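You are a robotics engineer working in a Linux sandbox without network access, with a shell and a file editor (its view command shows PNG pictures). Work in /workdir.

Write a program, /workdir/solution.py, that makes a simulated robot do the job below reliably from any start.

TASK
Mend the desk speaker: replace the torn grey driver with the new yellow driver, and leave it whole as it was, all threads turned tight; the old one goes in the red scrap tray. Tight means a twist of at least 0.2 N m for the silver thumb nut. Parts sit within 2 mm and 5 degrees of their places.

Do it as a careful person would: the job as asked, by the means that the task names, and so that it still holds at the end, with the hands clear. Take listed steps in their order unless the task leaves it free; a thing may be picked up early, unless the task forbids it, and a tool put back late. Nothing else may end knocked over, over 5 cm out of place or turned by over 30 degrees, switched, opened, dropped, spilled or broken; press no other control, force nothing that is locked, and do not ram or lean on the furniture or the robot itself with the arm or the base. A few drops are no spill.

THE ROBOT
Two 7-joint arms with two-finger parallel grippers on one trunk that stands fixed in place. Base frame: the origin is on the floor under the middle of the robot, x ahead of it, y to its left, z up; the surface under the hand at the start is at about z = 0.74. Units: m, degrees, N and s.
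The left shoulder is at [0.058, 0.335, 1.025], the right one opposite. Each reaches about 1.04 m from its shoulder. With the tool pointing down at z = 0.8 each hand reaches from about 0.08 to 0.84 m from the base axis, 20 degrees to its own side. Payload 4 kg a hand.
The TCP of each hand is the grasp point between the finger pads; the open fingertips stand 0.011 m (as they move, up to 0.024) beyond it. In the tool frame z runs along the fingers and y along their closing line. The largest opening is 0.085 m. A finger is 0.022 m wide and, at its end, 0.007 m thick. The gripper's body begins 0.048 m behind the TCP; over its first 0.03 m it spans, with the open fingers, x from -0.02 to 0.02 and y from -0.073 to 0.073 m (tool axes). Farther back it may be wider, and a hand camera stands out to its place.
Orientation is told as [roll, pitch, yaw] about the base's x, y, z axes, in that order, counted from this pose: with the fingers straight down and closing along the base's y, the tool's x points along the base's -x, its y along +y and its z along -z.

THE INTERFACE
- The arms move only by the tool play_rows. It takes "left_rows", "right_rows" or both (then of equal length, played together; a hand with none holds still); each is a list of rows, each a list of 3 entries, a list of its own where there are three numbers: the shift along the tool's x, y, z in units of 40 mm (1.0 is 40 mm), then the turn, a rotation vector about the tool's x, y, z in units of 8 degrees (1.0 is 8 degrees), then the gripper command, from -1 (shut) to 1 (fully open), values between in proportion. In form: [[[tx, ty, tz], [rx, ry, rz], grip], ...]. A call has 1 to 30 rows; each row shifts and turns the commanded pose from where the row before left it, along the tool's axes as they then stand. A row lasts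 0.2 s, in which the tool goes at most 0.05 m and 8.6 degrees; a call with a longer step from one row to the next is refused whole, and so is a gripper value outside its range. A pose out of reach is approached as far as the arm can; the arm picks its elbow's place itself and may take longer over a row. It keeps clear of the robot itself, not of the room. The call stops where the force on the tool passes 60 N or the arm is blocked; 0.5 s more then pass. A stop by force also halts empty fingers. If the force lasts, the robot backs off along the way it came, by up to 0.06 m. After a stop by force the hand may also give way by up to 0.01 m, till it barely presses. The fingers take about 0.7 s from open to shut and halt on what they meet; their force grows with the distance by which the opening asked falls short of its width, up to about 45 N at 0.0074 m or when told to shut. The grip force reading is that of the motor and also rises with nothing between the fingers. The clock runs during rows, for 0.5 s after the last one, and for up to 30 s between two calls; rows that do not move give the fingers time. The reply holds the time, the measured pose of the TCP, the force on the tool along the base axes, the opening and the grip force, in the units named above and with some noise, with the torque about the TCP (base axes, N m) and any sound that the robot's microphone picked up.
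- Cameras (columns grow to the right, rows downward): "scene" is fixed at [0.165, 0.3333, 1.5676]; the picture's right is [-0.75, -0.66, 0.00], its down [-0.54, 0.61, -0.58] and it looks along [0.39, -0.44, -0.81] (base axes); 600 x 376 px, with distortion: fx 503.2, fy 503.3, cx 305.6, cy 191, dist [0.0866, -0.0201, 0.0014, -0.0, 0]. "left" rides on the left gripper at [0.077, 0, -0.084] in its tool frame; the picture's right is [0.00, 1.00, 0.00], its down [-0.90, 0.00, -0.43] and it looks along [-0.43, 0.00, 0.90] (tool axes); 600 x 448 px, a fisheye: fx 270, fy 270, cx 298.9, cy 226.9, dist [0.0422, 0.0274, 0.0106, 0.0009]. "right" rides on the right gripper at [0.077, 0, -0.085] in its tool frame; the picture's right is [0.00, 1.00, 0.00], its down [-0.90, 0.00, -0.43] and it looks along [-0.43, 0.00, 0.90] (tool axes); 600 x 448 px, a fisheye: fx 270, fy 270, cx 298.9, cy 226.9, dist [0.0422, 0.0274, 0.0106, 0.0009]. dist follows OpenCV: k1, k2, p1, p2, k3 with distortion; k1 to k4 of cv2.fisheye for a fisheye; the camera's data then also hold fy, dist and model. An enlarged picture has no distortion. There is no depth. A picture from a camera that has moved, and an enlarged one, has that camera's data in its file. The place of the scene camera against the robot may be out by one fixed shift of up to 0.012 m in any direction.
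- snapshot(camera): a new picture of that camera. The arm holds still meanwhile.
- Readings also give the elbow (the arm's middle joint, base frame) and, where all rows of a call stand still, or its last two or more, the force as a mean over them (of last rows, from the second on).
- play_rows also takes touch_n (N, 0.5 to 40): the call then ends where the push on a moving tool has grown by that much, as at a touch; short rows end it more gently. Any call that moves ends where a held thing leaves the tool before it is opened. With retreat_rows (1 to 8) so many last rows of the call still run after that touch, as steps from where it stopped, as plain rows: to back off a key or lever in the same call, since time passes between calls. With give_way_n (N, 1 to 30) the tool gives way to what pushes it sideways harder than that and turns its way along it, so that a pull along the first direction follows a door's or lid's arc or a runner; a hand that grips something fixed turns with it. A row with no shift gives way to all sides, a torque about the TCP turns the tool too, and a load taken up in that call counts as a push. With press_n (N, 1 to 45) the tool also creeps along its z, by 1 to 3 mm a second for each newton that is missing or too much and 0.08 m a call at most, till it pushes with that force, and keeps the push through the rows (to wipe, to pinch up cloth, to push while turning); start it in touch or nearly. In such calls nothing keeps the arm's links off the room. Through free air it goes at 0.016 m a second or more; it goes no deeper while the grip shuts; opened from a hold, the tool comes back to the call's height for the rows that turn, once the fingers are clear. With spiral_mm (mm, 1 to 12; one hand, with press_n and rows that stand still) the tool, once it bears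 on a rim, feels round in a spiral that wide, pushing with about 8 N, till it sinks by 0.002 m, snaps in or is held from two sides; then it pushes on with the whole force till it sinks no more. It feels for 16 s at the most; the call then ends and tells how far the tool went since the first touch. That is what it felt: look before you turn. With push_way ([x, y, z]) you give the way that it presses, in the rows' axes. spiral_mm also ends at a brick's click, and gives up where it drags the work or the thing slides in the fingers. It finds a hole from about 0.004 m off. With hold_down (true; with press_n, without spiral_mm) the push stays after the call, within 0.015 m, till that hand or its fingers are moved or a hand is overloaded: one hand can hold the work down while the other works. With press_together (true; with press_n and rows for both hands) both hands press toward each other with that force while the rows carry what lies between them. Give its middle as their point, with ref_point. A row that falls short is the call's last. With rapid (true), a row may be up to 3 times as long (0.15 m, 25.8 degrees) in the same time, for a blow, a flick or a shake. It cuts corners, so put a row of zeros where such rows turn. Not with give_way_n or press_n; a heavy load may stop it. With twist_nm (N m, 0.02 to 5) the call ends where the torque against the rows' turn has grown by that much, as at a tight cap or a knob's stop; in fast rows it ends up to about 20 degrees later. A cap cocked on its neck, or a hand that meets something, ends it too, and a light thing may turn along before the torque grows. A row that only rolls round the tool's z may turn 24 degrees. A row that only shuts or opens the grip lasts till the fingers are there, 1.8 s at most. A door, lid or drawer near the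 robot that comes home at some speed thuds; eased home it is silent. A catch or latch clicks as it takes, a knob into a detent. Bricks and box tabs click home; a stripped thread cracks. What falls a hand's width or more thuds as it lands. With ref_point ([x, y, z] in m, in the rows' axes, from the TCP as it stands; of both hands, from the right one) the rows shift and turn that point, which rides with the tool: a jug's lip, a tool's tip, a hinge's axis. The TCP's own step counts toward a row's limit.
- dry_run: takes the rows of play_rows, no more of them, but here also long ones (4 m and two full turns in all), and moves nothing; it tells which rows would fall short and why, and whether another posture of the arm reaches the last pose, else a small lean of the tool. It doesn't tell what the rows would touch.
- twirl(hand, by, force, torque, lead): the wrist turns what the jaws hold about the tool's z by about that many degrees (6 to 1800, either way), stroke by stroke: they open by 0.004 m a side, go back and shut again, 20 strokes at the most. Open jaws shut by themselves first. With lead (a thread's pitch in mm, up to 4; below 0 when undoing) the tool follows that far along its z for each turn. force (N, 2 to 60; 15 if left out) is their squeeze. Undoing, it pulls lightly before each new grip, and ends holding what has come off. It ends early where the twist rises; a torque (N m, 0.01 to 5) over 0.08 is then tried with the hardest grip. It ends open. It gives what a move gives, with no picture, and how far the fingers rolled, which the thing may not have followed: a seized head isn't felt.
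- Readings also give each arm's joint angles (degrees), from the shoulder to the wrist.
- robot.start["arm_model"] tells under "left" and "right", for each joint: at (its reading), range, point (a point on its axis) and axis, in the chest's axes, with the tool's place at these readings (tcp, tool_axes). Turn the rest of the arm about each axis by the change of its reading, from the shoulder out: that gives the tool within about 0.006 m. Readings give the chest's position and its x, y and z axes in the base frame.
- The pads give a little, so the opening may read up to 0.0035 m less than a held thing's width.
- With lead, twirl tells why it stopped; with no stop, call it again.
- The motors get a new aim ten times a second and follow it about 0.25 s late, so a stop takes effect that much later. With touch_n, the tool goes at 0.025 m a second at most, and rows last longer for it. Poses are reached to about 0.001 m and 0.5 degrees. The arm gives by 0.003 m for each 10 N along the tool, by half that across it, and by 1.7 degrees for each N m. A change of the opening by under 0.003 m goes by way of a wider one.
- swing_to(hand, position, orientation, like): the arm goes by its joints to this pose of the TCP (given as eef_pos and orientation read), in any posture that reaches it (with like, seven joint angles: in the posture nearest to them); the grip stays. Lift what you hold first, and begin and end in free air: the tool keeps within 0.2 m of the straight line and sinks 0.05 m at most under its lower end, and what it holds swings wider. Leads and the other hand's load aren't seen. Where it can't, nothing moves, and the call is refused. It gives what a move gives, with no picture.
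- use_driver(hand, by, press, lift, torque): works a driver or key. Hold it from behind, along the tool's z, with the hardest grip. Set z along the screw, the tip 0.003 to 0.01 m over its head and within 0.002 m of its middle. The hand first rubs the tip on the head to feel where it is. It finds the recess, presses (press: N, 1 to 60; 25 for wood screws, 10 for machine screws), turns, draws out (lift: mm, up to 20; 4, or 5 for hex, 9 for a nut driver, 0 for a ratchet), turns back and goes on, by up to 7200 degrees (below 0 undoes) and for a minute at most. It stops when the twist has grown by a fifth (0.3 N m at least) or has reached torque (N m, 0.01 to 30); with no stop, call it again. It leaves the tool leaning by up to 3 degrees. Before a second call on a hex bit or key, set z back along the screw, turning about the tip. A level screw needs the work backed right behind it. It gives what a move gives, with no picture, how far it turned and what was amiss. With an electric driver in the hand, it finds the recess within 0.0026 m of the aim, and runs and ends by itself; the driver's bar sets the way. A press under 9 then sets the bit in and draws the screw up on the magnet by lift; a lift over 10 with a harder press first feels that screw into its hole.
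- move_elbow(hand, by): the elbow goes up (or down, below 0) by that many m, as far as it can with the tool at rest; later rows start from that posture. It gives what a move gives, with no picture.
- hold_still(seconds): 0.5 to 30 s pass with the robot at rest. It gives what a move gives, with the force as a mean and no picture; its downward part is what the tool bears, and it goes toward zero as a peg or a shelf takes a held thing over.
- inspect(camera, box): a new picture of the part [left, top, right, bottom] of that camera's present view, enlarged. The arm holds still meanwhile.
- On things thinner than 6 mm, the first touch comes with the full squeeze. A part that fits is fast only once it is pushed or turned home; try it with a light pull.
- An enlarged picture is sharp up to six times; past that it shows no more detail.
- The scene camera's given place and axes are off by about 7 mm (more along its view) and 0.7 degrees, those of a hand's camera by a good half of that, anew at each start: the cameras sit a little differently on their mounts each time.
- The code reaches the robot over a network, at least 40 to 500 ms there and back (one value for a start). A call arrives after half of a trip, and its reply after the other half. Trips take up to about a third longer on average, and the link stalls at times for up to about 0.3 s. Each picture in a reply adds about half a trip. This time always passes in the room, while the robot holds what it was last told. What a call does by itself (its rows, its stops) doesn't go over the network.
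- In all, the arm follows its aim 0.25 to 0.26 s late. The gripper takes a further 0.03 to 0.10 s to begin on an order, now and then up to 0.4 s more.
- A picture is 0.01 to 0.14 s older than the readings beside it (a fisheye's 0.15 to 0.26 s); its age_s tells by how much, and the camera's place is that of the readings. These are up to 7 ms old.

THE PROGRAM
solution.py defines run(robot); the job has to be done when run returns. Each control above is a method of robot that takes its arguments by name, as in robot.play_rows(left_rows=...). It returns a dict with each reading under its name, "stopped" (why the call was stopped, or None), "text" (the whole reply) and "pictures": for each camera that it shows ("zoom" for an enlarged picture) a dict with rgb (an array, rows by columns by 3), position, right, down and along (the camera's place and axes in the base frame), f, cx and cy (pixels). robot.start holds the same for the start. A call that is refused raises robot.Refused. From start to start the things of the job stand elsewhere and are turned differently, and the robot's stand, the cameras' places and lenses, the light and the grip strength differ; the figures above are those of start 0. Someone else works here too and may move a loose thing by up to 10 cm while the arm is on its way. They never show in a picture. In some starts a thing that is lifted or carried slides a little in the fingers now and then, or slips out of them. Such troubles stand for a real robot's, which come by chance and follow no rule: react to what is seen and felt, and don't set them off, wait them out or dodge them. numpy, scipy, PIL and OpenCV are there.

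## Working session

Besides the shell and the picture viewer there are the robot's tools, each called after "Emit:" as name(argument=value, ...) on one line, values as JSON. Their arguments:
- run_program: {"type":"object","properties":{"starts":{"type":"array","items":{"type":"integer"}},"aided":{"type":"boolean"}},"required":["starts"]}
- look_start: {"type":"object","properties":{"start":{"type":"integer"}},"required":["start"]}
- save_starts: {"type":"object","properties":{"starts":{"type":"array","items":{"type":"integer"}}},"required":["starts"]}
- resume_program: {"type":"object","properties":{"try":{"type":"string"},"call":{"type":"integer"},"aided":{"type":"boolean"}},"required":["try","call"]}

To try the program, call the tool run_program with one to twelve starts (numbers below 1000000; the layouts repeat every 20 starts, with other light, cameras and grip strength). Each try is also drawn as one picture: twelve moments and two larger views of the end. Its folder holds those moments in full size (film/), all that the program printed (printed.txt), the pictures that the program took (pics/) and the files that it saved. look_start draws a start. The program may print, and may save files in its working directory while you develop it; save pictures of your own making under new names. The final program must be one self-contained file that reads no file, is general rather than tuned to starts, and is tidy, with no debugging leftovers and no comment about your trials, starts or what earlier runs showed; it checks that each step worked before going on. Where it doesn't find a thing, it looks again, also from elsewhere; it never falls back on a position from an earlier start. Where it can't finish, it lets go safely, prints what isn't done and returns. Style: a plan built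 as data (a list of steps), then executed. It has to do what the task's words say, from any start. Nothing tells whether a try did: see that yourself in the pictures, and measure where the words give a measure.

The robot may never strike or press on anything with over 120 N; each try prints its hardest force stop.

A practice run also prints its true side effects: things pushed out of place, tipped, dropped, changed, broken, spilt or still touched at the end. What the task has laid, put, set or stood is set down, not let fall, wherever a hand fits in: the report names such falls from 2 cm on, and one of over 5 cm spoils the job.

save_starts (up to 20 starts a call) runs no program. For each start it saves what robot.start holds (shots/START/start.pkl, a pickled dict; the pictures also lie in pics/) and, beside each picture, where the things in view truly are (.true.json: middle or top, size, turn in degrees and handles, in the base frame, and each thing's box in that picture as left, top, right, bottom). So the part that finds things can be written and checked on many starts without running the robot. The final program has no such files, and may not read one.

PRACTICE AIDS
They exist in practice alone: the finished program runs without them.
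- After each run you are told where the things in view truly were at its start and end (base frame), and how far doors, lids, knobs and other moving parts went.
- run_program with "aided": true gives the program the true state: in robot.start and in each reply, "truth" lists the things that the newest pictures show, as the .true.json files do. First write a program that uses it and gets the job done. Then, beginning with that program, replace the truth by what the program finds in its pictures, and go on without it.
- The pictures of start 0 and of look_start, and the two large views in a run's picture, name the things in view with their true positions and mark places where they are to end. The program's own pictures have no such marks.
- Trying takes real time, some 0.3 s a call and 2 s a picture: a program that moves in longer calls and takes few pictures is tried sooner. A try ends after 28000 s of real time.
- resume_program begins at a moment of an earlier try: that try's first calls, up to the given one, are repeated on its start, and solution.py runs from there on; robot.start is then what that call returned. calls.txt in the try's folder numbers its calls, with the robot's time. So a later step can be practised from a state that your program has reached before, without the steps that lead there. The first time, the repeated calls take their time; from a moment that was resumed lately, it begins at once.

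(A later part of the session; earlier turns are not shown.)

```bash
cd /workdir; cat src/e_job.py
```

```text
# ---------------------------------------------------------------- the job

HOLE, STUD_A, STUD_B = -0.024, 0.023, -0.071  # places along the cabinet
CABINET_TOP, STUD_TOP = TABLE + 0.07, TABLE + 0.112
CRUISE = STUD_TOP + 0.02   # what is lowest on the hand travels at this height
LOOKOUT = TABLE + 0.3
WIDE, CLOSE, NARROW = (130, 30, 470, 370), (150, 80, 450, 380), (195, 100, 405, 310)
PITCH = 0.001 / 360        # rise of a nut for each degree
THREAD = 0.0061            # rise at which a nut leaves its thread
STROKE = (-350, -130)      # yaws, counted from the bearing, between which a nut is turned
SPAN = STROKE[1] - STROKE[0]
HARD, LIGHT, AJAR = 0.0, 0.0225, 0.034  # openings asked of the fingers at a nut
LOAD = 0.006               # aiming this much too low leans on a nut, so that the cabinet can't turn along
FORWARD, BACK = -30, 50    # the hand's tilts between which a toppled part is turned
TIGHT = 0.24               # the twist that is asked for, and the reading's noise


@dataclass(eq=False)
class Part:
    name: str
    kind: Kind
    along: float            # its place along the cabinet
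    seat: float             # height of its underside there
    fitted: bool = True     # whether it is on the cabinet
    pose: np.ndarray = None  # where it was last known to lie otherwise
    laid: bool = False      # whether it has been put down there on purpose
    lost: bool = False      # whether it has fallen or been moved from there
    raised: float = 0.0     # how far a nut stands above its seat

    @property
    def width(self):
        return self.kind.size[1]

    @property
    def drop(self):
        """How far its underside hangs below the TCP."""
        return self.kind.grip + fingertip(self.width)


def make_parts():
    return {part.name: part for part in (
        Part("clamp plate", PLATE, HOLE, TABLE + 0.078),
        Part("grille", GRILLE, HOLE, TABLE + 0.082),
        Part("inner nut", NUT, STUD_A, TABLE + 0.1),
        Part("outer nut", NUT, STUD_B, TABLE + 0.1),
        Part("inner washer", WASHER, STUD_A, TABLE + 0.091),
        Part("outer washer", WASHER, STUD_B, TABLE + 0.091),
        Part("old driver", OLD_DRIVER, HOLE, TABLE + 0.042),
        Part("new driver", NEW_DRIVER, HOLE, TABLE + 0.042, fitted=False))}


class Job:
    def __init__(self, robot):
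        self.robot = robot
        self.hand = Hand(robot, "right", robot.start)
        self.parts, self.bench = make_parts(), Bench()
        self.mount = np.zeros(6)
        self.cabinet = self.tray = self.across = None
        self.held = self.grasp = None

    # ---- what is where

    def on_cabinet(self, along, z):
        return np.array([*(self.cabinet[:2] + along * heading(self.cabinet[5])), z, 0, 0, self.cabinet[5]])

    def seat(self, part):
        return self.on_cabinet(part.along, part.seat + np.clip(part.raised, 0, THREAD))

    def lying(self, but=None):
        return [part for part in self.parts.values()
                if part.pose is not None and not part.lost and part not in (but, self.held)]

    def boxes(self, but=None):
        """Poses and sizes of the known things on the bench."""
        return [(self.cabinet, CABINET.size), (self.on_cabinet(HOLE, TABLE), (0.125, 0.06, 0.115)), (self.tray, TRAY.size),
                *((part.pose, np.add(part.kind.size, (0.03, 0.03, 0)) if part.kind is NEW_DRIVER else part.kind.size)
                  for part in self.lying(but))]

    def crosswise(self):
        """The yaw at which the fingers close across the cabinet; always the same one of the two."""
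        self.across = nearest(self.cabinet[5], bearing(self.cabinet) - 245 if self.across is None else self.across, 180)
        return self.across

    def yaw_at(self, pose, part, wish):
        """The yaw at which the hand has the most room for a part at a pose."""
        if part.kind.symmetry:
            return nearest(pose[5], np.clip(pose[5], bearing(pose) - 255, bearing(pose) - 250), 180)
        yaws = bearing(pose) + np.arange(FREE_YAWS[0], FREE_YAWS[1] + 1, 5)
        return self.bench.best_yaw(self.boxes(part), part.kind, pose, yaws, wish)[0]

    # ---- looking

    def held_pose(self):
        return np.array([*(self.hand.position + self.hand.tool @ self.grasp), 0, 0, self.hand.yaw])

    def look(self, box=None):
        """A picture without what the hand holds."""
        held = [(self.held_pose(), np.add(self.held.kind.size, (0.008, 0.008, 0)))] if self.held else []
        return self.hand.view(box).without(held, self.mount)

    def map_bench(self, view):
        self.bench.update(view.without([(self.cabinet, (0.2, 0.11, 0.1))], self.mount), self.mount)

    def spot(self, view, kind, around, reach, floor=TABLE, but=None):
        """The pose of a thing of this kind near a place, or None. Parts laid aside don't count, but for one."""
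        for pose, score in search(view, self.mount, kind, around, reach, floor):
            twin = any(part.kind is kind and part.laid and apart(part.pose, pose) < 0.01 for part in self.lying(but))
            if score > (0.45 if kind is CABINET else 0.62) and not twin:
                pose, _, share = fit([view], kind.outline, pose, (0.005, 0.005, 0, 0, 0, 4 * bool(kind.symmetry)), self.mount)
                if share > (0.3 if kind is TRAY else 0.5):
                    return pose
        return None

    def vantages(self, around):
        """Views from above round a place, one after another."""
        for x, y, yaw in ((0.47, 0, -185), (0.5, -0.15, -330), (0.47, 0.15, -260), (0.38, 0, -330)):
            xy = np.array([x, np.clip(around[1] + y, -0.42, 0.12)])
            self.travel(xy, LOOKOUT, bearing(xy) + yaw)
            yield self.look()

    def find(self, kinds, around, earlier=()):
        """Look down from one vantage after another until these kinds of thing are all seen."""
        found, views = {}, []
        for newest in self.vantages(around):
            views.append(newest)
            for kind in kinds:
                for view in (newest, *earlier):
                    if found.get(kind) is None:
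                        found[kind] = self.spot(view, kind, newest.tcp, 0.42)
            if all(pose is not None for pose in found.values()):
                return [found[kind] for kind in kinds], views
        raise Trouble(f"the {' and the '.join(kind.name for kind in kinds if found[kind] is None)} can't be found")

    def sight_cabinet(self, view):
        """Bring the cabinet's pose up to date from a close view."""
        view = view.without([(self.on_cabinet(HOLE, CABINET_TOP), (0.124, 0.06, 0.021)),
                             (self.on_cabinet(STUD_A, CABINET_TOP), (0.026, 0.026, 0.05))], self.mount)
        for spread, reaches in ((0.003, (0.003, 0.0015, 0.001)), (0.01, (0.012, 0.008, 0.004, 0.002, 0.001))):
            pose, _, share = fit([view], CABINET.outline, self.cabinet, (spread, spread, 0, 0, 0, 500 * spread),
                                 self.mount, reaches=reaches)
            if share > 0.65:
                self.cabinet = pose
                return
        raise Trouble("the cabinet isn't where it was")

    # ---- moving

    def travel(self, xy, z, yaw, tilt=0):
        """Go up, over the work and down to a pose, and come to rest there."""
        hand, rows = self.hand, []
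        cruise = CRUISE + (self.held.drop if self.held else 0.024)
        if hand.aim[2] < cruise - 0.002 or hand.tilt:
            rows += hand.line(z=cruise, lean=lean_for(hand.aim, cruise), tilt=0, step=0.035)
        if abs(yaw - hand.yaw) > 45 + 160 * apart(xy, hand.aim):
            rows += hand.roll(yaw)
        rows += hand.line(xy, max(z, cruise), yaw, lean_for(xy, max(z, cruise)))
        if z < cruise:
            rows += hand.line(z=z, lean=lean_for(xy, z), tilt=tilt, step=0.022)
        hand.move(rows + hand.wait(3))

    def holds(self, part):
        return self.hand.gap > 0.008 if part.lost else part.width - 0.004 < self.hand.gap < part.width + 0.002

    def above_seat(self, part, yaw):
        self.travel(self.seat(part), CRUISE + 0.024, yaw)
        view = self.look(CLOSE)
        self.sight_cabinet(view)
        return view

    def above_lying(self, part, wish):
        """Bring the open hand over a part on the bench, following it if it has been shifted."""
        for _ in range(3):
            guess = part.pose
            self.travel(guess, guess[2] + part.kind.size[2] + 0.028 + fingertip(part.width), self.yaw_at(guess, part, wish))
            seen = self.spot(self.look(CLOSE), part.kind, guess, 0.04, guess[2], part)
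            if seen is None:
                break
            part.pose = np.array([*seen[:5], nearest(seen[5], self.hand.yaw, 180)])
            if apart(seen, guess) < 0.015 and not (part.kind.symmetry and abs(part.pose[5] - self.hand.yaw) > 10):
                return
        part.lost = True
        raise Trouble(f"the {part.name} isn't where it was seen")

    def lower_over(self, part, pose, yaw):
        """Let the open fingers down round a part, feeling for anything in the way."""
        hand = self.hand
        hand.move(hand.line(pose, pose[2] + part.kind.size[2] + 0.006 + fingertip(part.width), yaw, step=0.02), trust=0.5)
        if hand.play(hand.line(pose, pose[2] + part.drop, step=0.005), touch_n=6):
            raise Trouble(f"the fingers met something over the {part.name}")

    def fetch(self, part):
        """Take a part from wherever it is, and lift it clear."""
        hand = self.hand
        hand.opening = part.width + SLACK
        if part.fitted:
            self.above_seat(part, self.crosswise())
            pose, yaw = self.seat(part), self.crosswise()
        else:
            self.above_lying(part, self.crosswise())
            pose, yaw = part.pose, part.pose[5] if part.kind.symmetry else hand.yaw
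        self.lower_over(part, pose, yaw)
        self.lift(part, pose)

    def lift(self, part, pose):
        hand = self.hand
        hand.move(hand.wait(1, HARD), trust=0)
        if not self.holds(part):
            raise Trouble(f"the fingers haven't closed on the {part.name}")
        self.held, self.grasp = part, (pose[:3] - hand.position) @ hand.tool * (1, 0, 1)
        if pose[2] > TABLE + 0.04:
            low = hand.aim[2]
            stop = hand.play(hand.line(z=max(STUD_TOP + 0.003 + part.drop, low + 0.01), step=0.005) + hand.wait(3), touch_n=9)
            if (stop or hand.read("ft_force")[2] < -5) and self.holds(part):
                hand.play(hand.line(z=low, step=0.003), touch_n=20)
                self.held = None
                raise Trouble(f"the {part.name} sticks")
        part.fitted, part.laid, part.pose = False, False, pose
        part.raised = THREAD if part.kind is NUT else 0.0
        self.check_held()

    def check_held(self):
        if not self.holds(self.held):
            raise Trouble(f"the {self.held.name} has left the fingers")

    def set_down(self, pose):
        """Set the held part down by touch and let go of it."""
        hand, part = self.hand, self.held
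        self.check_held()
        touched = hand.play(hand.line(z=pose[2] + part.drop - 0.016, step=0.003), touch_n=3)
        self.check_held()
        if not touched:
            raise Trouble(f"the {part.name} finds nothing to stand on")
        part.pose, part.laid = np.array([*self.held_pose()[:2], pose[2], 0, 0, hand.yaw]), True
        self.let_go()

    def let_go(self):
        hand, self.held = self.hand, None
        hand.move(hand.wait(1, hand.gap + SLACK) + hand.line(z=hand.aim[2] + 0.02, step=0.02))

    def lay_aside(self, tilt=0, span=FREE_YAWS):
        """Lay the held part on free mat, leaving room for those still to come off."""
        part = self.held
        queue = [other for other in self.parts.values()
                 if other is part or other.fitted and other.kind in (PLATE, GRILLE) and not tilt]
        plots = self.bench.plots(self.boxes(), [other.kind for other in queue], self.seat(part), self.hand.yaw, tilt, span)
        plot = plots[queue.index(part)]
        if plot is None:
            raise Trouble(f"there is no room for the {part.name}")
        self.travel(plot, TABLE + part.drop + 0.012, plot[5], tilt)
        self.set_down(plot)

    def insert(self, part, yaw):
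        """Bring the held part over its seat by sight, and down onto it by touch."""
        hand, rest = self.hand, self.seat(part)[2]
        for _ in range(3):
            self.travel(self.seat(part), STUD_TOP + 0.01 + part.drop, yaw)
            self.check_held()
            view = hand.view(CLOSE)
            seen, _, share = fit([view], part.kind.outline, self.held_pose(),
                                 (0.003, 0.003, 0, 0, 0, 3 * bool(part.kind.symmetry)), self.mount, reaches=(0.003, 0.0015, 0.001))
            seen = seen if share > 0.35 else self.held_pose()
            self.sight_cabinet(view.without([(seen, np.add(part.kind.size, (0.006, 0.006, 0)))], self.mount))
            xy = self.seat(part)[:2] + hand.position[:2] - seen[:2]
            turn = nearest(self.cabinet[5] - seen[5], 0, 180) if part.kind.symmetry else 0
            mouth = TABLE + 0.075 if part.kind is NEW_DRIVER else STUD_TOP + 0.003
            hand.move(hand.line(xy, yaw=hand.yaw + turn) + hand.line(z=mouth + part.drop, step=0.01) + hand.wait(), trust=0.8)
            hand.play(hand.line(xy, rest + part.drop - 0.004, step=0.004), touch_n=5)
            self.check_held()
            if self.held_pose()[2] > rest + 0.003:
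                hand.play(hand.wait(), trust=1.0, press_n=6, spiral_mm=3)
                self.check_held()
            if abs(self.held_pose()[2] - rest) < 0.0025 and apart(hand.position, xy) < 0.0035:
                part.fitted, part.pose = True, None
                return
            hand.play(hand.line(z=mouth + part.drop, step=0.005), touch_n=9)
        raise Trouble(f"the {part.name} doesn't go into its place")

    # ---- fallen parts

    def hideouts(self, part):
        """Places where a lost part may be, the likeliest first."""
        def distance(place):
            return apart(place, part.pose)

        yield part.pose
        for view in self.vantages(part.pose):
            self.map_bench(view)
            strays = [place for place in self.bench.strays(view, self.mount, self.boxes()) if distance(place) < 0.3]
            yield from sorted(strays, key=distance)[:4]
            flats = [other.pose for other in self.lying() if other.kind.symmetry]
            yield from sorted([self.tray, self.on_cabinet(0.05, TABLE), self.on_cabinet(-0.05, TABLE), *flats], key=distance)

    def resting_places(self, part, around):
        """A grid round a place, at the heights at which a part would come to rest, less the places of other round parts."""
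        steps = np.arange(-0.054, 0.055, 0.0015)
        places = np.stack(np.meshgrid(around[0] + steps, around[1] + steps, TABLE), -1).reshape(-1, 3)
        others = [(self.seat(other) if other.fitted else other.pose, other.kind)
                  for other in self.parts.values() if other is not part]
< truncated lines 301-344 >
...2] * (depth - fingertip(width))
        aslant = pose[4] % 180 and abs(nearest(yaw - pose[5], 0, 180)) > 10
        hand.opening = width + SLACK + 0.02 * bool(aslant)
        self.travel(goal, CRUISE + 0.024, yaw)
        stop = hand.play(hand.line(z=goal[2], lean=lean, tilt=tilt, step=0.005), touch_n=6)
        if stop and hand.position[2] > goal[2] + 0.006:
            raise Trouble(f"the fingers met something over the {part.name}")
        self.lift(part, pose)

    def retrieve(self, part):
        """Find a lost part and see that it lies upright on the mat, turning it a part of the way at a time."""
        for _ in range(8):
            pose = self.hunt(part)
            if not pose[4] and pose[2] == TABLE and apart(pose, part.pose) > 0.015 and apart(pose, SHOULDER) < 0.7:
                part.pose, part.lost, part.laid = pose, False, True
                return
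            part.pose = pose
            yaw, taking, leaving = self.way_to_take(part, pose)
            self.take_fallen(part, pose, yaw, taking)
            if pose[4] % 180 and not leaving:
                middle = -235 - nearest(pose[5] - yaw, 0) / 2
                self.lay_aside(0, (middle - 15, middle + 15))
            else:
                self.lay_aside(leaving)
            if not pose[4]:
                part.lost = False
                return
        raise Trouble(f"the {part.name} doesn't come upright")

    # ---- turning nuts

    def reach_nut(self, nut, end):
        """Bring the open fingers round a nut on its stud, unless they are there."""
        hand = self.hand
        if apart(hand.aim, self.seat(nut)) > 0.004 or hand.aim[2] > STUD_TOP + nut.drop:
            hand.opening = nut.width + SLACK
            self.above_seat(nut, bearing(self.seat(nut)) + STROKE[end])
            self.lower_over(nut, self.seat(nut), hand.yaw)

    def grip_nut(self, nut, by, opening):
        """Close on a nut with room in the wrist to turn it by some degrees."""
        hand, seat = self.hand, self.seat(nut)
        low, high = bearing(seat) + np.array(STROKE)
        rows = []
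        if not low - 5 < hand.yaw + by < high + 5:
            rows = hand.wait(1, AJAR) + hand.line(seat, seat[2] + nut.drop) + hand.roll(high if by < 0 else low) + hand.wait()
        if rows or hand.opening != opening:
            hand.move(rows + hand.wait(1, opening), trust=0.15)
        if not self.holds(nut):
            raise Trouble(f"the fingers haven't closed on the {nut.name}")

    def stroke(self, nut, by, opening=LIGHT, **options):
        """Turn a nut by some degrees, below 0 down its thread. Tells whether the turn ended early."""
        hand, pressing = self.hand, "press_n" in options
        self.grip_nut(nut, by, opening)
        start = hand.yaw
        stop = hand.play(hand.roll(start + by, 0 if pressing else by * PITCH), trust=1.0 if pressing else 0.15, **options)
        nut.raised += (hand.yaw - start) * PITCH
        return bool(stop)

    def lean_on(self, depth):
        self.hand.move(self.hand.line(z=self.hand.aim[2] - depth, step=0.002), trust=0)

    def comes_off(self):
        """A light pull, bit by bit: whether the gripped nut follows it."""
        hand = self.hand
        hand.move(hand.wait(1, HARD), trust=0)
        low = hand.position[2]
        for _ in range(8):
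            hand.move(hand.line(z=hand.aim[2] + 0.002) + hand.wait(3), trust=0)
            if hand.read("ft_force")[2] < -4.5:
                break
            if hand.position[2] > low + 0.004:
                return True
        hand.move(hand.line(z=hand.aim[2] - 0.002), trust=0)
        return False

    def bear(self, nut):
        """Turn a nut down until the twist rises. Gives the degrees that this took."""
        self.reach_nut(nut, 1)
        start = nut.raised
        for _ in range(16):
            if self.stroke(nut, -SPAN, twist_nm=0.08):
                turn, nut.raised = (start - nut.raised) / PITCH, 0.0
                return turn
        raise Trouble(f"the {nut.name} doesn't come to bear")

    def ease(self, nut, by):
        """Turn a nut back by some degrees and let go of it."""
        count = int(np.ceil(by / SPAN))
        for _ in range(count):
            self.stroke(nut, by / count, HARD)
        self.hand.move(self.hand.wait(1, AJAR))

    # ---- the steps

    def stow_left_hand(self):
        left = Hand(self.robot, "left", self.hand.reply)
        left.move(left.line((0.33, 0.42), 1.08))

    def take_posture(self):
        """Bring the right shoulder round if it leans backward; it couldn't follow the elbow inboard."""
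        hand = self.hand
        swing, pitch, twist, *rest = hand.read("joint angles")
        if pitch < 0:
            like = [nearest(swing + 180, 0), -pitch, nearest(twist + 180, 0), *rest]
            hand.reply = self.robot.swing_to(hand="right", position=[*hand.position[:2], max(hand.position[2], 1.1)],
                                             orientation=hand.read("orientation"), like=like)
            hand.follow(1.0)

    def survey(self):
        """Find the cabinet, the tray and the new driver, and map the free mat."""
        starts = [View(self.robot.start["pictures"][hand.side], hand.position, hand.tool, hand.gap)
                  for hand in (Hand(self.robot, side, self.robot.start) for side in ("left", "right"))]
        around = self.spot(starts[1], CABINET, self.hand.position, 0.45)
        (self.cabinet, self.tray, self.parts["new driver"].pose), views = self.find(
            [CABINET, TRAY, NEW_DRIVER], self.hand.position if around is None else around, starts)
        for view in starts + views:
            self.map_bench(view)

    def calibrate(self):
        """Learn how the camera sits on the hand, from views of the cabinet from several sides."""
        views = []
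        for along, z, yaw in ((0, 0.27, -185), (STUD_B, 0.16, -160), (0, 0.22, -250), (STUD_A, 0.156, STROKE[0])):
            xy = self.cabinet[:2] + along * heading(self.cabinet[5])
            self.travel(xy, TABLE + z, bearing(xy) + yaw)
            views.append(self.look(WIDE))
        pose, mount, share = fit(views, CABINET.outline, self.cabinet, (0.01, 0.01, 0, 0, 0, 3), np.zeros(6),
                                 (0.004, 0.004, 0.006, 0.5, 0.5, 0.5), (0.012, 0.008, 0.005, 0.003, 0.002, 0.001, 0.001))
        if share < 0.75:
            raise Trouble("the views of the cabinet don't agree")
        self.cabinet, self.mount = pose, mount

    def unscrew(self, nut):
        hand = self.hand
        if nut.fitted:
            self.reach_nut(nut, 0)
            self.map_bench(self.look())
            self.grip_nut(nut, SPAN, HARD)
            self.lean_on(LOAD)
            hand.move(hand.roll(hand.yaw + 60, step=12), trust=0)
            self.lean_on(-LOAD)
            nut.raised += 60 * PITCH
            self.stroke(nut, SPAN - 60)
            for _ in range(17):
                self.stroke(nut, SPAN)
                if nut.raised > THREAD - 0.0003 and self.comes_off():
                    break
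            else:
                raise Trouble(f"the {nut.name} doesn't come off")
            self.lift(nut, np.array([*self.seat(nut)[:2], hand.position[2] - nut.drop, 0, 0, 0]))
            self.lay_aside()
        self.remove(nut)

    def remove(self, part):
        if not part.laid:
            self.fetch(part)
            self.map_bench(self.look())
            self.lay_aside()

    def scrap(self, part):
        if not part.laid or apart(part.pose, self.tray) > 0.03:
            self.fetch(part)
            self.put_in_tray(part)
        self.travel(part.pose, CRUISE + 0.024, self.hand.yaw)
        view = self.look()
        tray, seen = self.spot(view, TRAY, part.pose, 0.05), self.spot(view, part.kind, part.pose, 0.05, TABLE + 0.004, part)
        if tray is None or seen is None or apart(seen, tray) > 0.04:
            part.lost = True
            raise Trouble(f"the {part.name} isn't seen in the tray")

    def put_in_tray(self, part):
        for _ in range(3):
            goal = self.tray + (0, 0, 0.004, 0, 0, 0)
            boxes = [box for box in self.boxes() if box[0] is not self.tray]
            yaws = bearing(goal) + np.arange(FREE_YAWS[0], FREE_YAWS[1] + 1, 5)
            yaw, _ = self.bench.best_yaw([*boxes, (self.tray, (0.12, 0.12, 0))], part.kind, goal, yaws, self.hand.yaw)
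            self.travel(goal, CRUISE + part.drop, yaw)
            self.check_held()
            seen = self.spot(self.look(), TRAY, goal, 0.15)
            self.tray = self.find([TRAY], goal)[0][0] if seen is None else seen
            if apart(self.tray, goal) < 0.025:
                break
        else:
            raise Trouble("the tray isn't where it was seen")
        z = goal[2] + part.drop + 0.016
        outward = part.drop * np.sin(np.radians(lean_for(self.tray, z))) * heading(bearing(self.tray))
        self.hand.move(self.hand.line(self.tray[:2] - outward) + self.hand.line(z=z, lean=lean_for(self.tray, z), step=0.022))
        self.set_down(goal)

    def sits(self, part):
        """Whether a part is seen in its place on the cabinet."""
        view = self.above_seat(part, self.hand.yaw)
        seat = self.seat(part)
        seen, _, share = fit([view], part.kind.outline, seat, (0.003, 0.003, 0, 0, 0, 2 * bool(part.kind.symmetry)),
                             self.mount, reaches=(0.003, 0.0015, 0.001))
        return share > 0.3 and apart(seen, seat) < 0.003

    def check(self, part):
        if not self.sits(part):
            raise Trouble(f"the {part.name} doesn't look seated")

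    def install(self, part):
        if not (part.fitted and self.sits(part)):
            self.fetch(part)
            self.insert(part, self.crosswise())
            self.let_go()
            self.check(part)

    def start_nut(self, nut):
        """Set a nut on its stud and turn it until the thread holds it."""
        hand = self.hand
        if nut.fitted:
            self.reach_nut(nut, 1)
        else:
            self.fetch(nut)
            self.insert(nut, bearing(self.seat(nut)) + STROKE[1])
            self.held = None
        for _ in range(3):
            for _ in range(3):
                self.stroke(nut, -160, press_n=3)
            if not self.comes_off():
                return
            nut.raised = THREAD
            hand.play(hand.line(z=nut.seat + THREAD + nut.drop - 0.002, step=0.002), touch_n=3)
        raise Trouble(f"the thread doesn't take the {nut.name}")

    def run_down(self, nut):
        """Turn a nut down to just short of its washer; alone it would tip the plate."""
        self.reach_nut(nut, 1)
        while nut.raised > 0.001:
            if self.stroke(nut, -SPAN, twist_nm=0.08):
                nut.raised = 0.0
                return self.ease(nut, 660)
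        self.hand.move(self.hand.wait(1, AJAR))

    def level(self, outer, inner):
        """Bring both nuts close to bearing with the plate level; it rocks on the driver's rim.

        If the inner nut bears soon after the outer one was eased, it has been holding its end down.
        """
        for _ in range(4):
            self.bear(outer)
            self.ease(outer, 220)
            turn = self.bear(inner)
            self.ease(inner, 45 if turn > 100 else 440)
            if 100 < turn < 800:
                return
        raise Trouble("the plate doesn't come level")

    def tighten(self, nut):
        """Turn a nut home in small steps, reading the twist after each."""
        hand, twists = self.hand, [0.0, 0.0]
        self.bear(nut)
        self.grip_nut(nut, -110, HARD)
        self.lean_on(LOAD)
        while len(twists) < 24 and twists[1] < TIGHT + 0.08:
            hand.move(hand.roll(hand.yaw - 5) + hand.wait(2), trust=0)
            twists = sorted([*twists, hand.read("wrist_torque")[2]], reverse=True)
        self.lean_on(-LOAD / 2)
        hand.move(hand.wait(1, AJAR))
        if twists[1] < TIGHT:
            raise Trouble(f"the {nut.name} doesn't get tight")

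    def withdraw(self):
        self.hand.opening = max(self.hand.opening, self.hand.gap + 0.004)
        self.travel(self.hand.aim, LOOKOUT, self.hand.yaw)

    # ---- when a step fails

    def free_hand(self):
        """Get back to an empty hand and a fresh picture of the bench."""
        hand = self.hand
        hand.follow(1.0)
        if self.held and not self.holds(self.held):
            self.held.pose, self.held.lost, self.held.laid = np.array([*hand.position[:2], TABLE, 0, 0, 0]), True, False
            self.held = None
        if not self.held:
            hand.play(hand.wait(1, min(hand.gap + SLACK, 0.085)))
        if self.cabinet is not None:
            (self.cabinet,), views = self.find([CABINET], self.cabinet)
            self.map_bench(views[-1])
        if self.held:
            self.lay_aside()

    def recover(self):
        self.free_hand()
        self.take_posture()
        for part in self.parts.values():
            if part.lost:
                self.retrieve(part)

    def give_up(self):
        """Put down what is held and take the hand away, as far as that can be done."""
        for action in (self.free_hand, self.withdraw):
            try:
                action()
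            except (Trouble, self.robot.Refused) as trouble:
                print(f"While stopping: {trouble}")


ATTEMPTS = 6
PLAN = [
    (Job.stow_left_hand,),
    (Job.take_posture,),
    (Job.survey,),
    (Job.calibrate,),
    (Job.unscrew, "inner nut"),
    (Job.unscrew, "outer nut"),
    (Job.remove, "inner washer"),
    (Job.remove, "outer washer"),
    (Job.remove, "grille"),
    (Job.remove, "clamp plate"),
    (Job.scrap, "old driver"),
    (Job.install, "new driver"),
    (Job.install, "clamp plate"),
    (Job.install, "grille"),
    (Job.install, "inner washer"),
    (Job.install, "outer washer"),
    (Job.start_nut, "inner nut"),
    (Job.run_down, "inner nut"),
    (Job.start_nut, "outer nut"),
    (Job.level, "outer nut", "inner nut"),
    (Job.tighten, "outer nut"),
    (Job.tighten, "inner nut"),
    (Job.check, "inner nut"),
    (Job.check, "outer nut"),
    (Job.withdraw,),
]


def describe(action, *names):
    return f"{action.__name__.replace('_', ' ')} {' and '.join(names)}".strip()


def perform(job, action, *names):
    """Do one step, with a fresh look before each further attempt. Tells whether it worked."""
    for attempt in range(ATTEMPTS):
        try:
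            if attempt:
                job.recover()
            action(job, *(job.parts[name] for name in names))
            return True
        except (Trouble, job.robot.Refused) as trouble:
            print(f"{describe(action, *names)}: {trouble}")
    return False


def run(robot):
    job = Job(robot)
    for index, step in enumerate(PLAN):
        if not perform(job, *step):
            job.give_up()
            print("Not done: " + "; ".join(describe(*left) for left in PLAN[index:]))
            return
    print("The speaker is mended.")
```

```bash
cd /workdir; sed -n 288,350p src/e_job.py; cat dev/hook.py dev/lab.py dev/exp028.py dev/lib.py dev/ed.py; ls runs | tail -12; ls dev
```

```text
        for view in self.vantages(part.pose):
            self.map_bench(view)
            strays = [place for place in self.bench.strays(view, self.mount, self.boxes()) if distance(place) < 0.3]
            yield from sorted(strays, key=distance)[:4]
            flats = [other.pose for other in self.lying() if other.kind.symmetry]
            yield from sorted([self.tray, self.on_cabinet(0.05, TABLE), self.on_cabinet(-0.05, TABLE), *flats], key=distance)

    def resting_places(self, part, around):
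        """A grid round a place, at the heights at which a part would come to rest, less the places of other round parts."""
        steps = np.arange(-0.054, 0.055, 0.0015)
        places = np.stack(np.meshgrid(around[0] + steps, around[1] + steps, TABLE), -1).reshape(-1, 3)
        others = [(self.seat(other) if other.fitted else other.pose, other.kind)
                  for other in self.parts.values() if other is not part]
        for pose, size in [(self.cabinet, CABINET.size), (self.tray, (0.12, 0.12, 0.004)),
                           *((pose, kind.size) for pose, kind in others if kind.symmetry)]:
            places[covers(pose, size, places), 2] = pose[2] + size[2]
        for pose, kind in others:
            if kind.profile:
                places = places[~covers(pose, np.multiply(kind.size, 0.8), places)]
        return np.vstack([places, self.seat(part)[:3]]) if apart(around, self.seat(part)) < 0.06 else places

    def hunt(self, part):
        """Look closely at one place after another until a lost part is recognised. Gives its pose."""
        self.hand.opening = 0.085
        for place in self.hideouts(part):
            place = np.array([*place[:2], TABLE, 0, 0, 0])
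            yaws = bearing(place) + np.arange(FREE_YAWS[0], FREE_YAWS[1] + 1, 5)
            self.travel(place, CRUISE + 0.024, self.bench.best_yaw(self.boxes(), NUT, place, yaws, self.hand.yaw)[0])
            pose, share = recognise(self.look(NARROW), self.mount, part.kind, self.resting_places(part, place))
            if share > 0.7:
                return pose
        raise Trouble(f"the {part.name} can't be found")

    def way_to_take(self, part, pose):
        """The hand's yaw and tilt for taking a fallen part, and its tilt for setting it down more nearly upright."""
        yaws = nearest(pose[5], bearing(pose) + FREE_YAWS[0], 5) + np.arange(0, 206, 5)
        askew = np.round(abs(nearest(yaws - pose[5], 0)))
        if pose[4] == UPSIDE_DOWN:
            ways = [(yaws, FORWARD, BACK), (yaws, 0, 0)]
        elif pose[4]:
            ways = [(yaws[askew == 0], 0, BACK), (yaws[askew == 180], 0, 0), (yaws, 0, 0)]
        else:
            ways = [(yaws[askew % 180 == 0] if part.kind.symmetry else yaws, 0, 0)]
        floor = pose - (0, 0, section(part.kind, pose[4])[2], 0, 0, 0)
        for choice, taking, leaving in (way for way in ways if len(way[0])):
            yaw, room = self.bench.best_yaw(self.boxes(), part.kind, floor, choice, self.crosswise(), taking)
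            if room > -0.002:
                break
        return yaw, taking, leaving

    def take_fallen(self, part, pose, yaw, tilt):
        hand, (radii, heights, rise) = self.hand, section(part.kind, pose[4])
        cos, sin = heading(tilt)
        width = 2 * np.interp(0, heights, radii) if pose[4] else part.width
        depth = min(0.005, (rise - 0.001 - 0.011 * abs(sin)) / cos) if pose[4] else -part.kind.grip
        lean = lean_for(pose, pose[2] + 0.03)
        goal = pose[:3] + attitude(pose, yaw, lean, tilt)[:, 2] * (depth - fingertip(width))
        aslant = pose[4] % 180 and abs(nearest(yaw - pose[5], 0, 180)) > 10
        hand.opening = width + SLACK + 0.02 * bool(aslant)
        self.travel(goal, CRUISE + 0.024, yaw)
        stop = hand.play(hand.line(z=goal[2], lean=lean, tilt=tilt, step=0.005), touch_n=6)
        if stop and hand.position[2] > goal[2] + 0.006:
            raise Trouble(f"the fingers met something over the {part.name}")


# ---- development hook
import pickle, sys, time as _time
np.set_printoptions(precision=4, suppress=True, linewidth=190)
_N=[0]; _TRUTH=[[]]; _LOG=open('log.txt','w'); _T0=_time.time(); _print=print; _SIM=[0]
def log(*a): _print(*a,file=_LOG,flush=True)
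def print(*a): _print('%.0f'%_SIM[0],*a); log('##',*a)
class Spy:
    def __init__(s,r): s._r=r; s.start=r.start; s.Refused=r.Refused; _TRUTH[0]=r.start.get('truth',[])
    def __getattr__(s,k):
        f=getattr(s._r,k)
        def g(**kw):
            _N[0]+=1; r=f(**kw); _SIM[0]=r.get('time',_SIM[0])
            if r.get('truth'): _TRUTH[0]=r['truth']
            return r
        return g
def _who(skip=('move','look','_view2','_play2','_fit2','view','play','_search2','_rec2')):
    f=sys._getframe(1)
    while f.f_code.co_name in skip: f=f.f_back
    return f.f_code.co_name
_play=Hand.play
def _play2(s,rows,trust=0.3,tag=None,**o):
    aim,axes=s.aim.copy(),s.axes.copy(); out=_play(s,rows,trust,**o); l=s.reply
    log('%3d %-10s %6.1f'%(_N[0],(tag or _who())[:10],l['time']),s.position,'y%.0f'%s.yaw,'e',np.round((s.position-aim)*1e3,1),np.round(Rotation.from_matrix(s.tool@axes.T).as_rotvec(degrees=True),1),'F',s.read('ft_force'),'T',s.read('wrist_torque')[2],'g',s.gap,s.read('grasp_force'),'j7',s.read('joint angles')[6],'el',s.read('elbow')[1],'STOP '+out.split(':',1)[-1][:60] if out else '',l.get('sound') or '')
    tail=l['text'][l['text'].find('chest axes'):].split('\n')[1:]
    tail=[t for t in tail if t.strip() and not t.startswith('stopped') and 'picture' not in t]
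    if tail: log('      >',' | '.join(tail)[:300])
    return out
Hand.play=_play2
_view=Hand.view
def _view2(s,box=None,tag=None):
    v=_view(s,box); tag='%03d_%s'%(_N[0],tag or _who()); v.name=tag; v.truth=_TRUTH[0]; j=_JOB[0]
    pickle.dump(dict(pic=v.data,truth=_TRUTH[0],last={k:x for k,x in s.reply.items() if k!='pictures'},mount=j and j.mount,cabinet=j and j.cabinet,held=j and j.held and (j.held.name,j.held_pose()),step=_STEP[0]),open('z_%s.pkl'%tag,'wb'))
    log('      view',tag,'lens',np.round((np.array(v.data['position'])-v.position)*1e3,1))
    return v
Hand.view=_view2
_JOB=[None]; _STEP=['']
_NAMES={'cabinet':'cabinet','scrap tray':'red scrap','new driver':'yellow driver','old driver':'grey driver','clamp plate':'clamp','grille':'grille','washer':'rubber washer','thumb nut':'silver thumb'}
def true_of(name,near=None):
    c=[t for t in _TRUTH[0] if name in t['name'] and 'centre' in t]
    if near is not None: c.sort(key=lambda t:np.linalg.norm(np.array(t['centre'][:2])-near[:2]))
    return c[0] if c else None
_fit=fit
def _fit2(views,outline,pose,*a,**k):
    p,m,s=_fit(views,outline,pose,*a,**k)
    if _who()=='recognise': return p,m,s
    kind=[x for x in (CABINET,TRAY,NEW_DRIVER,OLD_DRIVER,PLATE,GRILLE,WASHER,NUT) if x.outline is outline]; kind=kind[0].name if kind else '?'
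    t=true_of(_NAMES.get(kind,'?'),p)
    log('      fit',getattr(views[-1],'name',''),kind,p,'moved',np.round((p-pose)[:3]*1e3,1),'share %.2f'%s,*(('err',np.round((p[:2]-t['centre'][:2])*1e3,1),'z',t['foot_top_z'][0],'yaw',t['yaw'],'tilt',t['tilt']) if t else ()),*(('mount',m) if len(views)>2 else ()))
    return p,m,s
fit=_fit2
_search=search
def _search2(view,mount,kind,*a,**k):
    f=_search(view,mount,kind,*a,**k); log('      search',kind.name,[(np.round(p[:2],3).tolist(),round(float(s),2)) for p,s in f]); return f
search=_search2
_rec=recognise
def _rec2(view,mount,kind,places):
    t0=_time.time(); p,s=_rec(view,mount,kind,places); t=true_of(_NAMES[kind.name],p)
    pickle.dump(dict(kind=kind.name,places=places.astype(np.float32)),open('r_%s.pkl'%view.name,'wb'))
    log('      RECOG',view.name,kind.name,p,'share %.2f'%s,[(int(f[1][4]),int(f[0]),round(f[2],2),round(f[3],2)) for f in _FOUND],'true',*((t['centre'],t['yaw'],t['tilt']) if t else ()),'%.1fs'%(_time.time()-t0))
    return p,s
recognise=_rec2
_strays=Bench.strays
def _strays2(s,view,mount,boxes):
    f=_strays(s,view,mount,boxes); pickle.dump(dict(boxes=boxes,bench=(s.mat,s.bare,s.ever_bare)),open('b_%s.pkl'%view.name,'wb')); log('      strays',[np.round(p[:2],3).tolist() for p in f]); return f
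Bench.strays=_strays2
if 'Job' in globals():
    _init=Job.__init__
    def _init2(s,robot): _init(s,Spy(robot)); _JOB[0]=s
    Job.__init__=_init2
    _perform=perform
    def perform(job,*step):
        _STEP[0]=describe(*step); log('==',_STEP[0],'sim %.0f real %.0f'%(_SIM[0],_time.time()-_T0)); ok=_perform(job,*step)
        pickle.dump({k:v for k,v in dict(mount=job.mount,cabinet=job.cabinet,tray=job.tray,parts={n:(p.fitted,p.pose,p.laid,p.raised) for n,p in job.parts.items()},bench=(job.bench.mat,job.bench.bare,job.bench.ever_bare),call=_N[0]).items()},open('s_%03d.pkl'%_N[0],'wb'))
        return ok


def drop(job,part,rng,over_cabinet=0.0):
    h=job.hand
    job.fetch(part)
    if rng.random()<over_cabinet: xy=job.on_cabinet(rng.uniform(-.09,.09),0)[:2]+rng.normal(0,.02,2); tilt=0
    else:
        free=job.bench.points[job.bench.bare&job.bench.mat&(ndimage.distance_transform_edt(job.bench.bare&job.bench.mat)>8)][:,:2]
        free=free[(np.linalg.norm(free-SHOULDER,axis=1)<.6)&(np.linalg.norm(free-SHOULDER,axis=1)>.34)&(free[:,0]<.52)&(np.linalg.norm(free-job.cabinet[:2],axis=1)<.27)]
        xy=free[rng.integers(len(free))]; tilt=rng.choice([-30,0,25,50])
    d=heading(rng.uniform(0,360))*0.012
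    job.travel(xy-d,CRUISE+part.drop,bearing(xy)-270)
    h.move(h.line(tilt=tilt)); h.opening=part.width+0.02
    h.play(h.line(xy+d,step=0.012)+h.wait(2)); h.play(h.wait(1,0)+h.wait(8))
    job.check_held()
def lab(job,name,rounds,rng,over=0.0):
    part=job.parts[name]
    for k in range(rounds):
        state=[0]
        def dropped(job,part):
            if not state[0]:
                job.fetch(part) if False else None
                state[0]=1; drop(job,part,rng,over)
        t=_SIM[0]; ok=perform(job,dropped,name)
        tr=true_of(_NAMES[part.kind.name],part.pose)
        print('LAB',name,'ok' if ok else 'FAILED','%.0fs'%(_SIM[0]-t),np.round(part.pose[:2],3),tr and (tr['centre'],tr['tilt']))
        if not ok: return False
    return True
def run(robot):
    job=Job(robot); rng=np.random.default_rng(int(abs(robot.start['right_eef_pos'][1])*1e4))
    for step in PLAN[:4]: perform(job,*step)
    lab(job,'new driver',3,rng)
    job.parts['new driver'].lost=False
    perform(job,*PLAN[4]); lab(job,'inner nut',3,rng)
    job.parts['inner nut'].lost=False
    perform(job,*PLAN[6]); lab(job,'inner washer',2,rng)
import sys,os,json,glob,pickle,time
for f in sorted(glob.glob('/workdir/src/[a-d]_*.py')): exec(compile(open(f).read(),f,'exec'))
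np.set_printoptions(precision=4, suppress=True, linewidth=170)
def load(f):
    d=pickle.load(open(f,'rb')); l=d['last']; o=l['right_orientation']
    v=View(d['pic'],np.array(l['right_eef_pos']),turned(o[2],o[1],o[0])@TOOL_DOWN,l['right_finger_gap']); v.truth=d['truth']; v.name=f.split('/')[-1][2:-4]; v.yaw=o[2]; v.extra=d
    return v
def truth(v,name,near=None):
    c=[t for t in v.truth if name in t['name'] and 'centre' in t]
    if near is not None: c.sort(key=lambda t:np.linalg.norm(np.array(t['centre'][:2])-near[:2]))
    return c[0] if c else None
def draw(v,outline,pose,mount,K=2,im=None):
    if im is None:
        im=cv2.resize(v.data['rgb'],None,fx=K,fy=K,interpolation=cv2.INTER_CUBIC); cv2.putText(im,v.name,(4,24),0,0.9,(0,255,0),2)
    e=find_edges(v,outline,pose,mount,0.001)
    if e:
        uv=v.project(placed(e[0],pose),mount)
        for a,b,n,s in zip(uv,e[1],e[2],e[3]):
            ok=s and abs((a-b)@n)<1.2
            cv2.circle(im,tuple(np.round(((a+.5)*K-.5)*8).astype(int)),12,(0,255,0) if ok else (255,0,255),-1,cv2.LINE_AA,3)
    return im
def sheet(ims,cols=3,W=600,out='/tmp/m.png'):
    ims=[cv2.resize(i,(W,int(W*i.shape[0]/i.shape[1])),interpolation=cv2.INTER_AREA) for i in ims]
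    H=max(i.shape[0] for i in ims); ims=[np.pad(i,((0,H-i.shape[0]),(0,0),(0,0))) for i in ims]
    while len(ims)%cols: ims.append(ims[0]*0)
    cv2.imwrite(out,np.vstack([np.hstack(ims[i:i+cols]) for i in range(0,len(ims),cols)])[...,::-1])
def things(s):
    T={}
    for c in('right','left','scene'):
        for t in json.load(open(f'/workdir/shots/{s}/pics/000_{c}.true.json'))['things']: T.setdefault(t['name'],t)
    return T
def startview(s,side='right'):
    d=pickle.load(open(f'/workdir/shots/{s}/start.pkl','rb')); o=d[side+'_orientation']
    v=View(d['pictures'][side],np.array(d[side+'_eef_pos']),turned(o[2],o[1],o[0])@TOOL_DOWN,d[side+'_finger_gap']); v.name=str(s); v.truth=list(things(s).values()); return v
STARTS=list(range(20))+list(range(100,120))
def sub(path, old, new, count=1):
    s=open(path).read()
    assert s.count(old)>=1, ('missing', old[:60])
    assert count!=1 or s.count(old)==1, ('many', old[:60])
    open(path,'w').write(s.replace(old,new))
def between(path, a, b, new):
    s=open(path).read(); i=s.index(a); j=s.index(b,i+len(a)) if b else len(s)
    open(path,'w').write(s[:i]+new+s[j:])
A,B,C,D,E=['/workdir/src/'+n for n in ('a_core.py','b_hand.py','c_find.py','d_bench.py','e_job.py')]
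027_start0
027_start11
027_start12
027_start4
027_start5
027_start6
027_start7
027_start9
028_start0
028_start12
028_start17
028_start5
base.py
ed.py
exp007.py
exp010.py
exp012.py
exp014.py
exp016.py
exp023.py
exp024.py
exp026.py
exp028.py
fit0.py
fit1.py
fit2.py
hook.py
lab.py
lib.py
mech.py
mont.py
pk.py
restore.py
survey_run.py
swivel.py
t_bench.py
t_bias.py
t_col.py
t_col2.py
t_dims.py
t_dims2.py
t_fit.py
t_hand.py
t_inhand.py
t_j7.py
t_joint.py
t_lens.py
t_near.py
t_nutyaw.py
t_search.py
t_search2.py
t_show.py
t_sight.py
t_stats.py
t_wall.py
t_z.py
topdown.py
```

```bash
cd /workdir/runs; for s in 12 17 0 5; do echo "=== $s"; ls 028_start$s | grep -c '^r_'; grep -a '^##' 028_start$s/log.txt | cut -c1-150 | head -40; done
```

```text
=== 12
237
## dropped new driver: the new driver has left the fingers
## dropped new driver: the arm fell short
## dropped new driver: the arm fell short
## dropped new driver: the new driver can't be found
## dropped new driver: stopped in row 6 (right hand): the arm was blocked (hand on something outside); the commanded pose is now the measured one
## dropped new driver: the new driver can't be found
## LAB new driver FAILED 658s [ 0.494 -0.241] ([0.393, -0.297, 0.758], 180)
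## dropped inner nut: the inner nut has left the fingers
## dropped inner nut: the fingers met something over the inner nut
## dropped inner nut: the inner nut can't be found
## dropped inner nut: the inner nut can't be found
## dropped inner nut: the fingers met something over the inner nut
## dropped inner nut: the fingers met something over the inner nut
## LAB inner nut FAILED 561s [ 0.66  -0.211] ([0.443, -0.137, 0.847], 0)
## dropped inner washer: the inner washer has left the fingers
## dropped inner washer: the fingers met something over the inner washer
## dropped inner washer: the inner washer can't be found
## dropped inner washer: the fingers met something over the inner washer
## dropped inner washer: the fingers met something over the inner washer
## dropped inner washer: the fingers haven't closed on the inner washer
## LAB inner washer FAILED 298s [ 0.211 -0.098] ([0.118, -0.023, 0.144], 180)
=== 17
277
## dropped new driver: the new driver has left the fingers
## dropped new driver: the new driver can't be found
## dropped new driver: the new driver can't be found
## dropped new driver: the new driver can't be found
## dropped new driver: the new driver can't be found
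## dropped new driver: the new driver can't be found
## LAB new driver FAILED 948s [ 0.374 -0.196] ([0.355, -0.269, 0.758], 180)
## dropped inner nut: the inner nut has left the fingers
## dropped inner nut: the fingers haven't closed on the inner nut
## dropped inner nut: the inner nut can't be found
## dropped inner nut: the inner nut can't be found
## dropped inner nut: the inner nut can't be found
## dropped inner nut: the fingers met something over the inner nut
## LAB inner nut FAILED 712s [0.484 0.029] ([0.45, -0.111, 0.753], 90)
## dropped inner washer: the inner washer has left the fingers
## dropped inner washer: the fingers haven't closed on the inner washer
## dropped inner washer: the fingers met something over the inner washer
## dropped inner washer: the fingers met something over the inner washer
## dropped inner washer: the fingers met something over the inner washer
## dropped inner washer: the fingers met something over the inner washer
## LAB inner washer FAILED 218s [0.645 0.047] ([0.535, -0.137, 0.835], 0)
=== 0
267
## dropped new driver: the new driver has left the fingers
## dropped new driver: the new driver can't be found
## dropped new driver: the new driver can't be found
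## dropped new driver: the new driver can't be found
## dropped new driver: the new driver can't be found
## dropped new driver: the arm fell short
## LAB new driver FAILED 804s [ 0.471 -0.234] ([0.551, -0.302, 0.758], 180)
## dropped inner nut: the inner nut has left the fingers
## LAB inner nut ok 70s [ 0.37  -0.154] ([0.37, -0.154, 0.747], 0)
## dropped inner nut: the inner nut has left the fingers
## dropped inner nut: the fingers met something over the inner nut
## dropped inner nut: the arm fell short
## dropped inner nut: the arm fell short
## dropped inner nut: the fingers met something over the inner nut
## dropped inner nut: the inner nut can't be found
## LAB inner nut FAILED 473s [0.516 0.04 ] ([0.516, 0.018, 0.847], 0)
## dropped inner washer: the inner washer has left the fingers
## dropped inner washer: the fingers met something over the inner washer
## dropped inner washer: the fingers met something over the inner washer
## dropped inner washer: the fingers met something over the inner washer
## dropped inner washer: the fingers met something over the inner washer
## dropped inner washer: the inner washer can't be found
## LAB inner washer FAILED 340s [ 0.722 -0.218] ([0.497, -0.343, 0.749], 90)
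=== 5
161
## dropped new driver: the new driver has left the fingers
## dropped new driver: the arm fell short
## dropped new driver: the arm fell short
## dropped new driver: the new driver can't be found
## dropped new driver: the arm fell short
## dropped new driver: the arm fell short
## LAB new driver FAILED 304s [ 0.502 -0.048] ([0.537, 0.074, 0.758], 180)
## dropped inner nut: the inner nut has left the fingers
## dropped inner nut: the inner nut can't be found
## dropped inner nut: the fingers met something over the inner nut
## dropped inner nut: the inner nut can't be found
## dropped inner nut: the inner nut can't be found
## dropped inner nut: the fingers haven't closed on the inner nut
## LAB inner nut FAILED 696s [ 0.216 -0.078] ([0.351, -0.158, 0.847], 0)
## dropped inner washer: the inner washer has left the fingers
## LAB inner washer ok 22s [ 0.466 -0.226] ([0.466, -0.226, 0.744], 0)
## dropped inner washer: stopped in row 11 (right hand): the force on the tool passed its limit at 68 N (the readings are from after the stop); the co
## LAB inner washer ok 10s [ 0.466 -0.226] ([0.466, -0.226, 0.744], 0)
```

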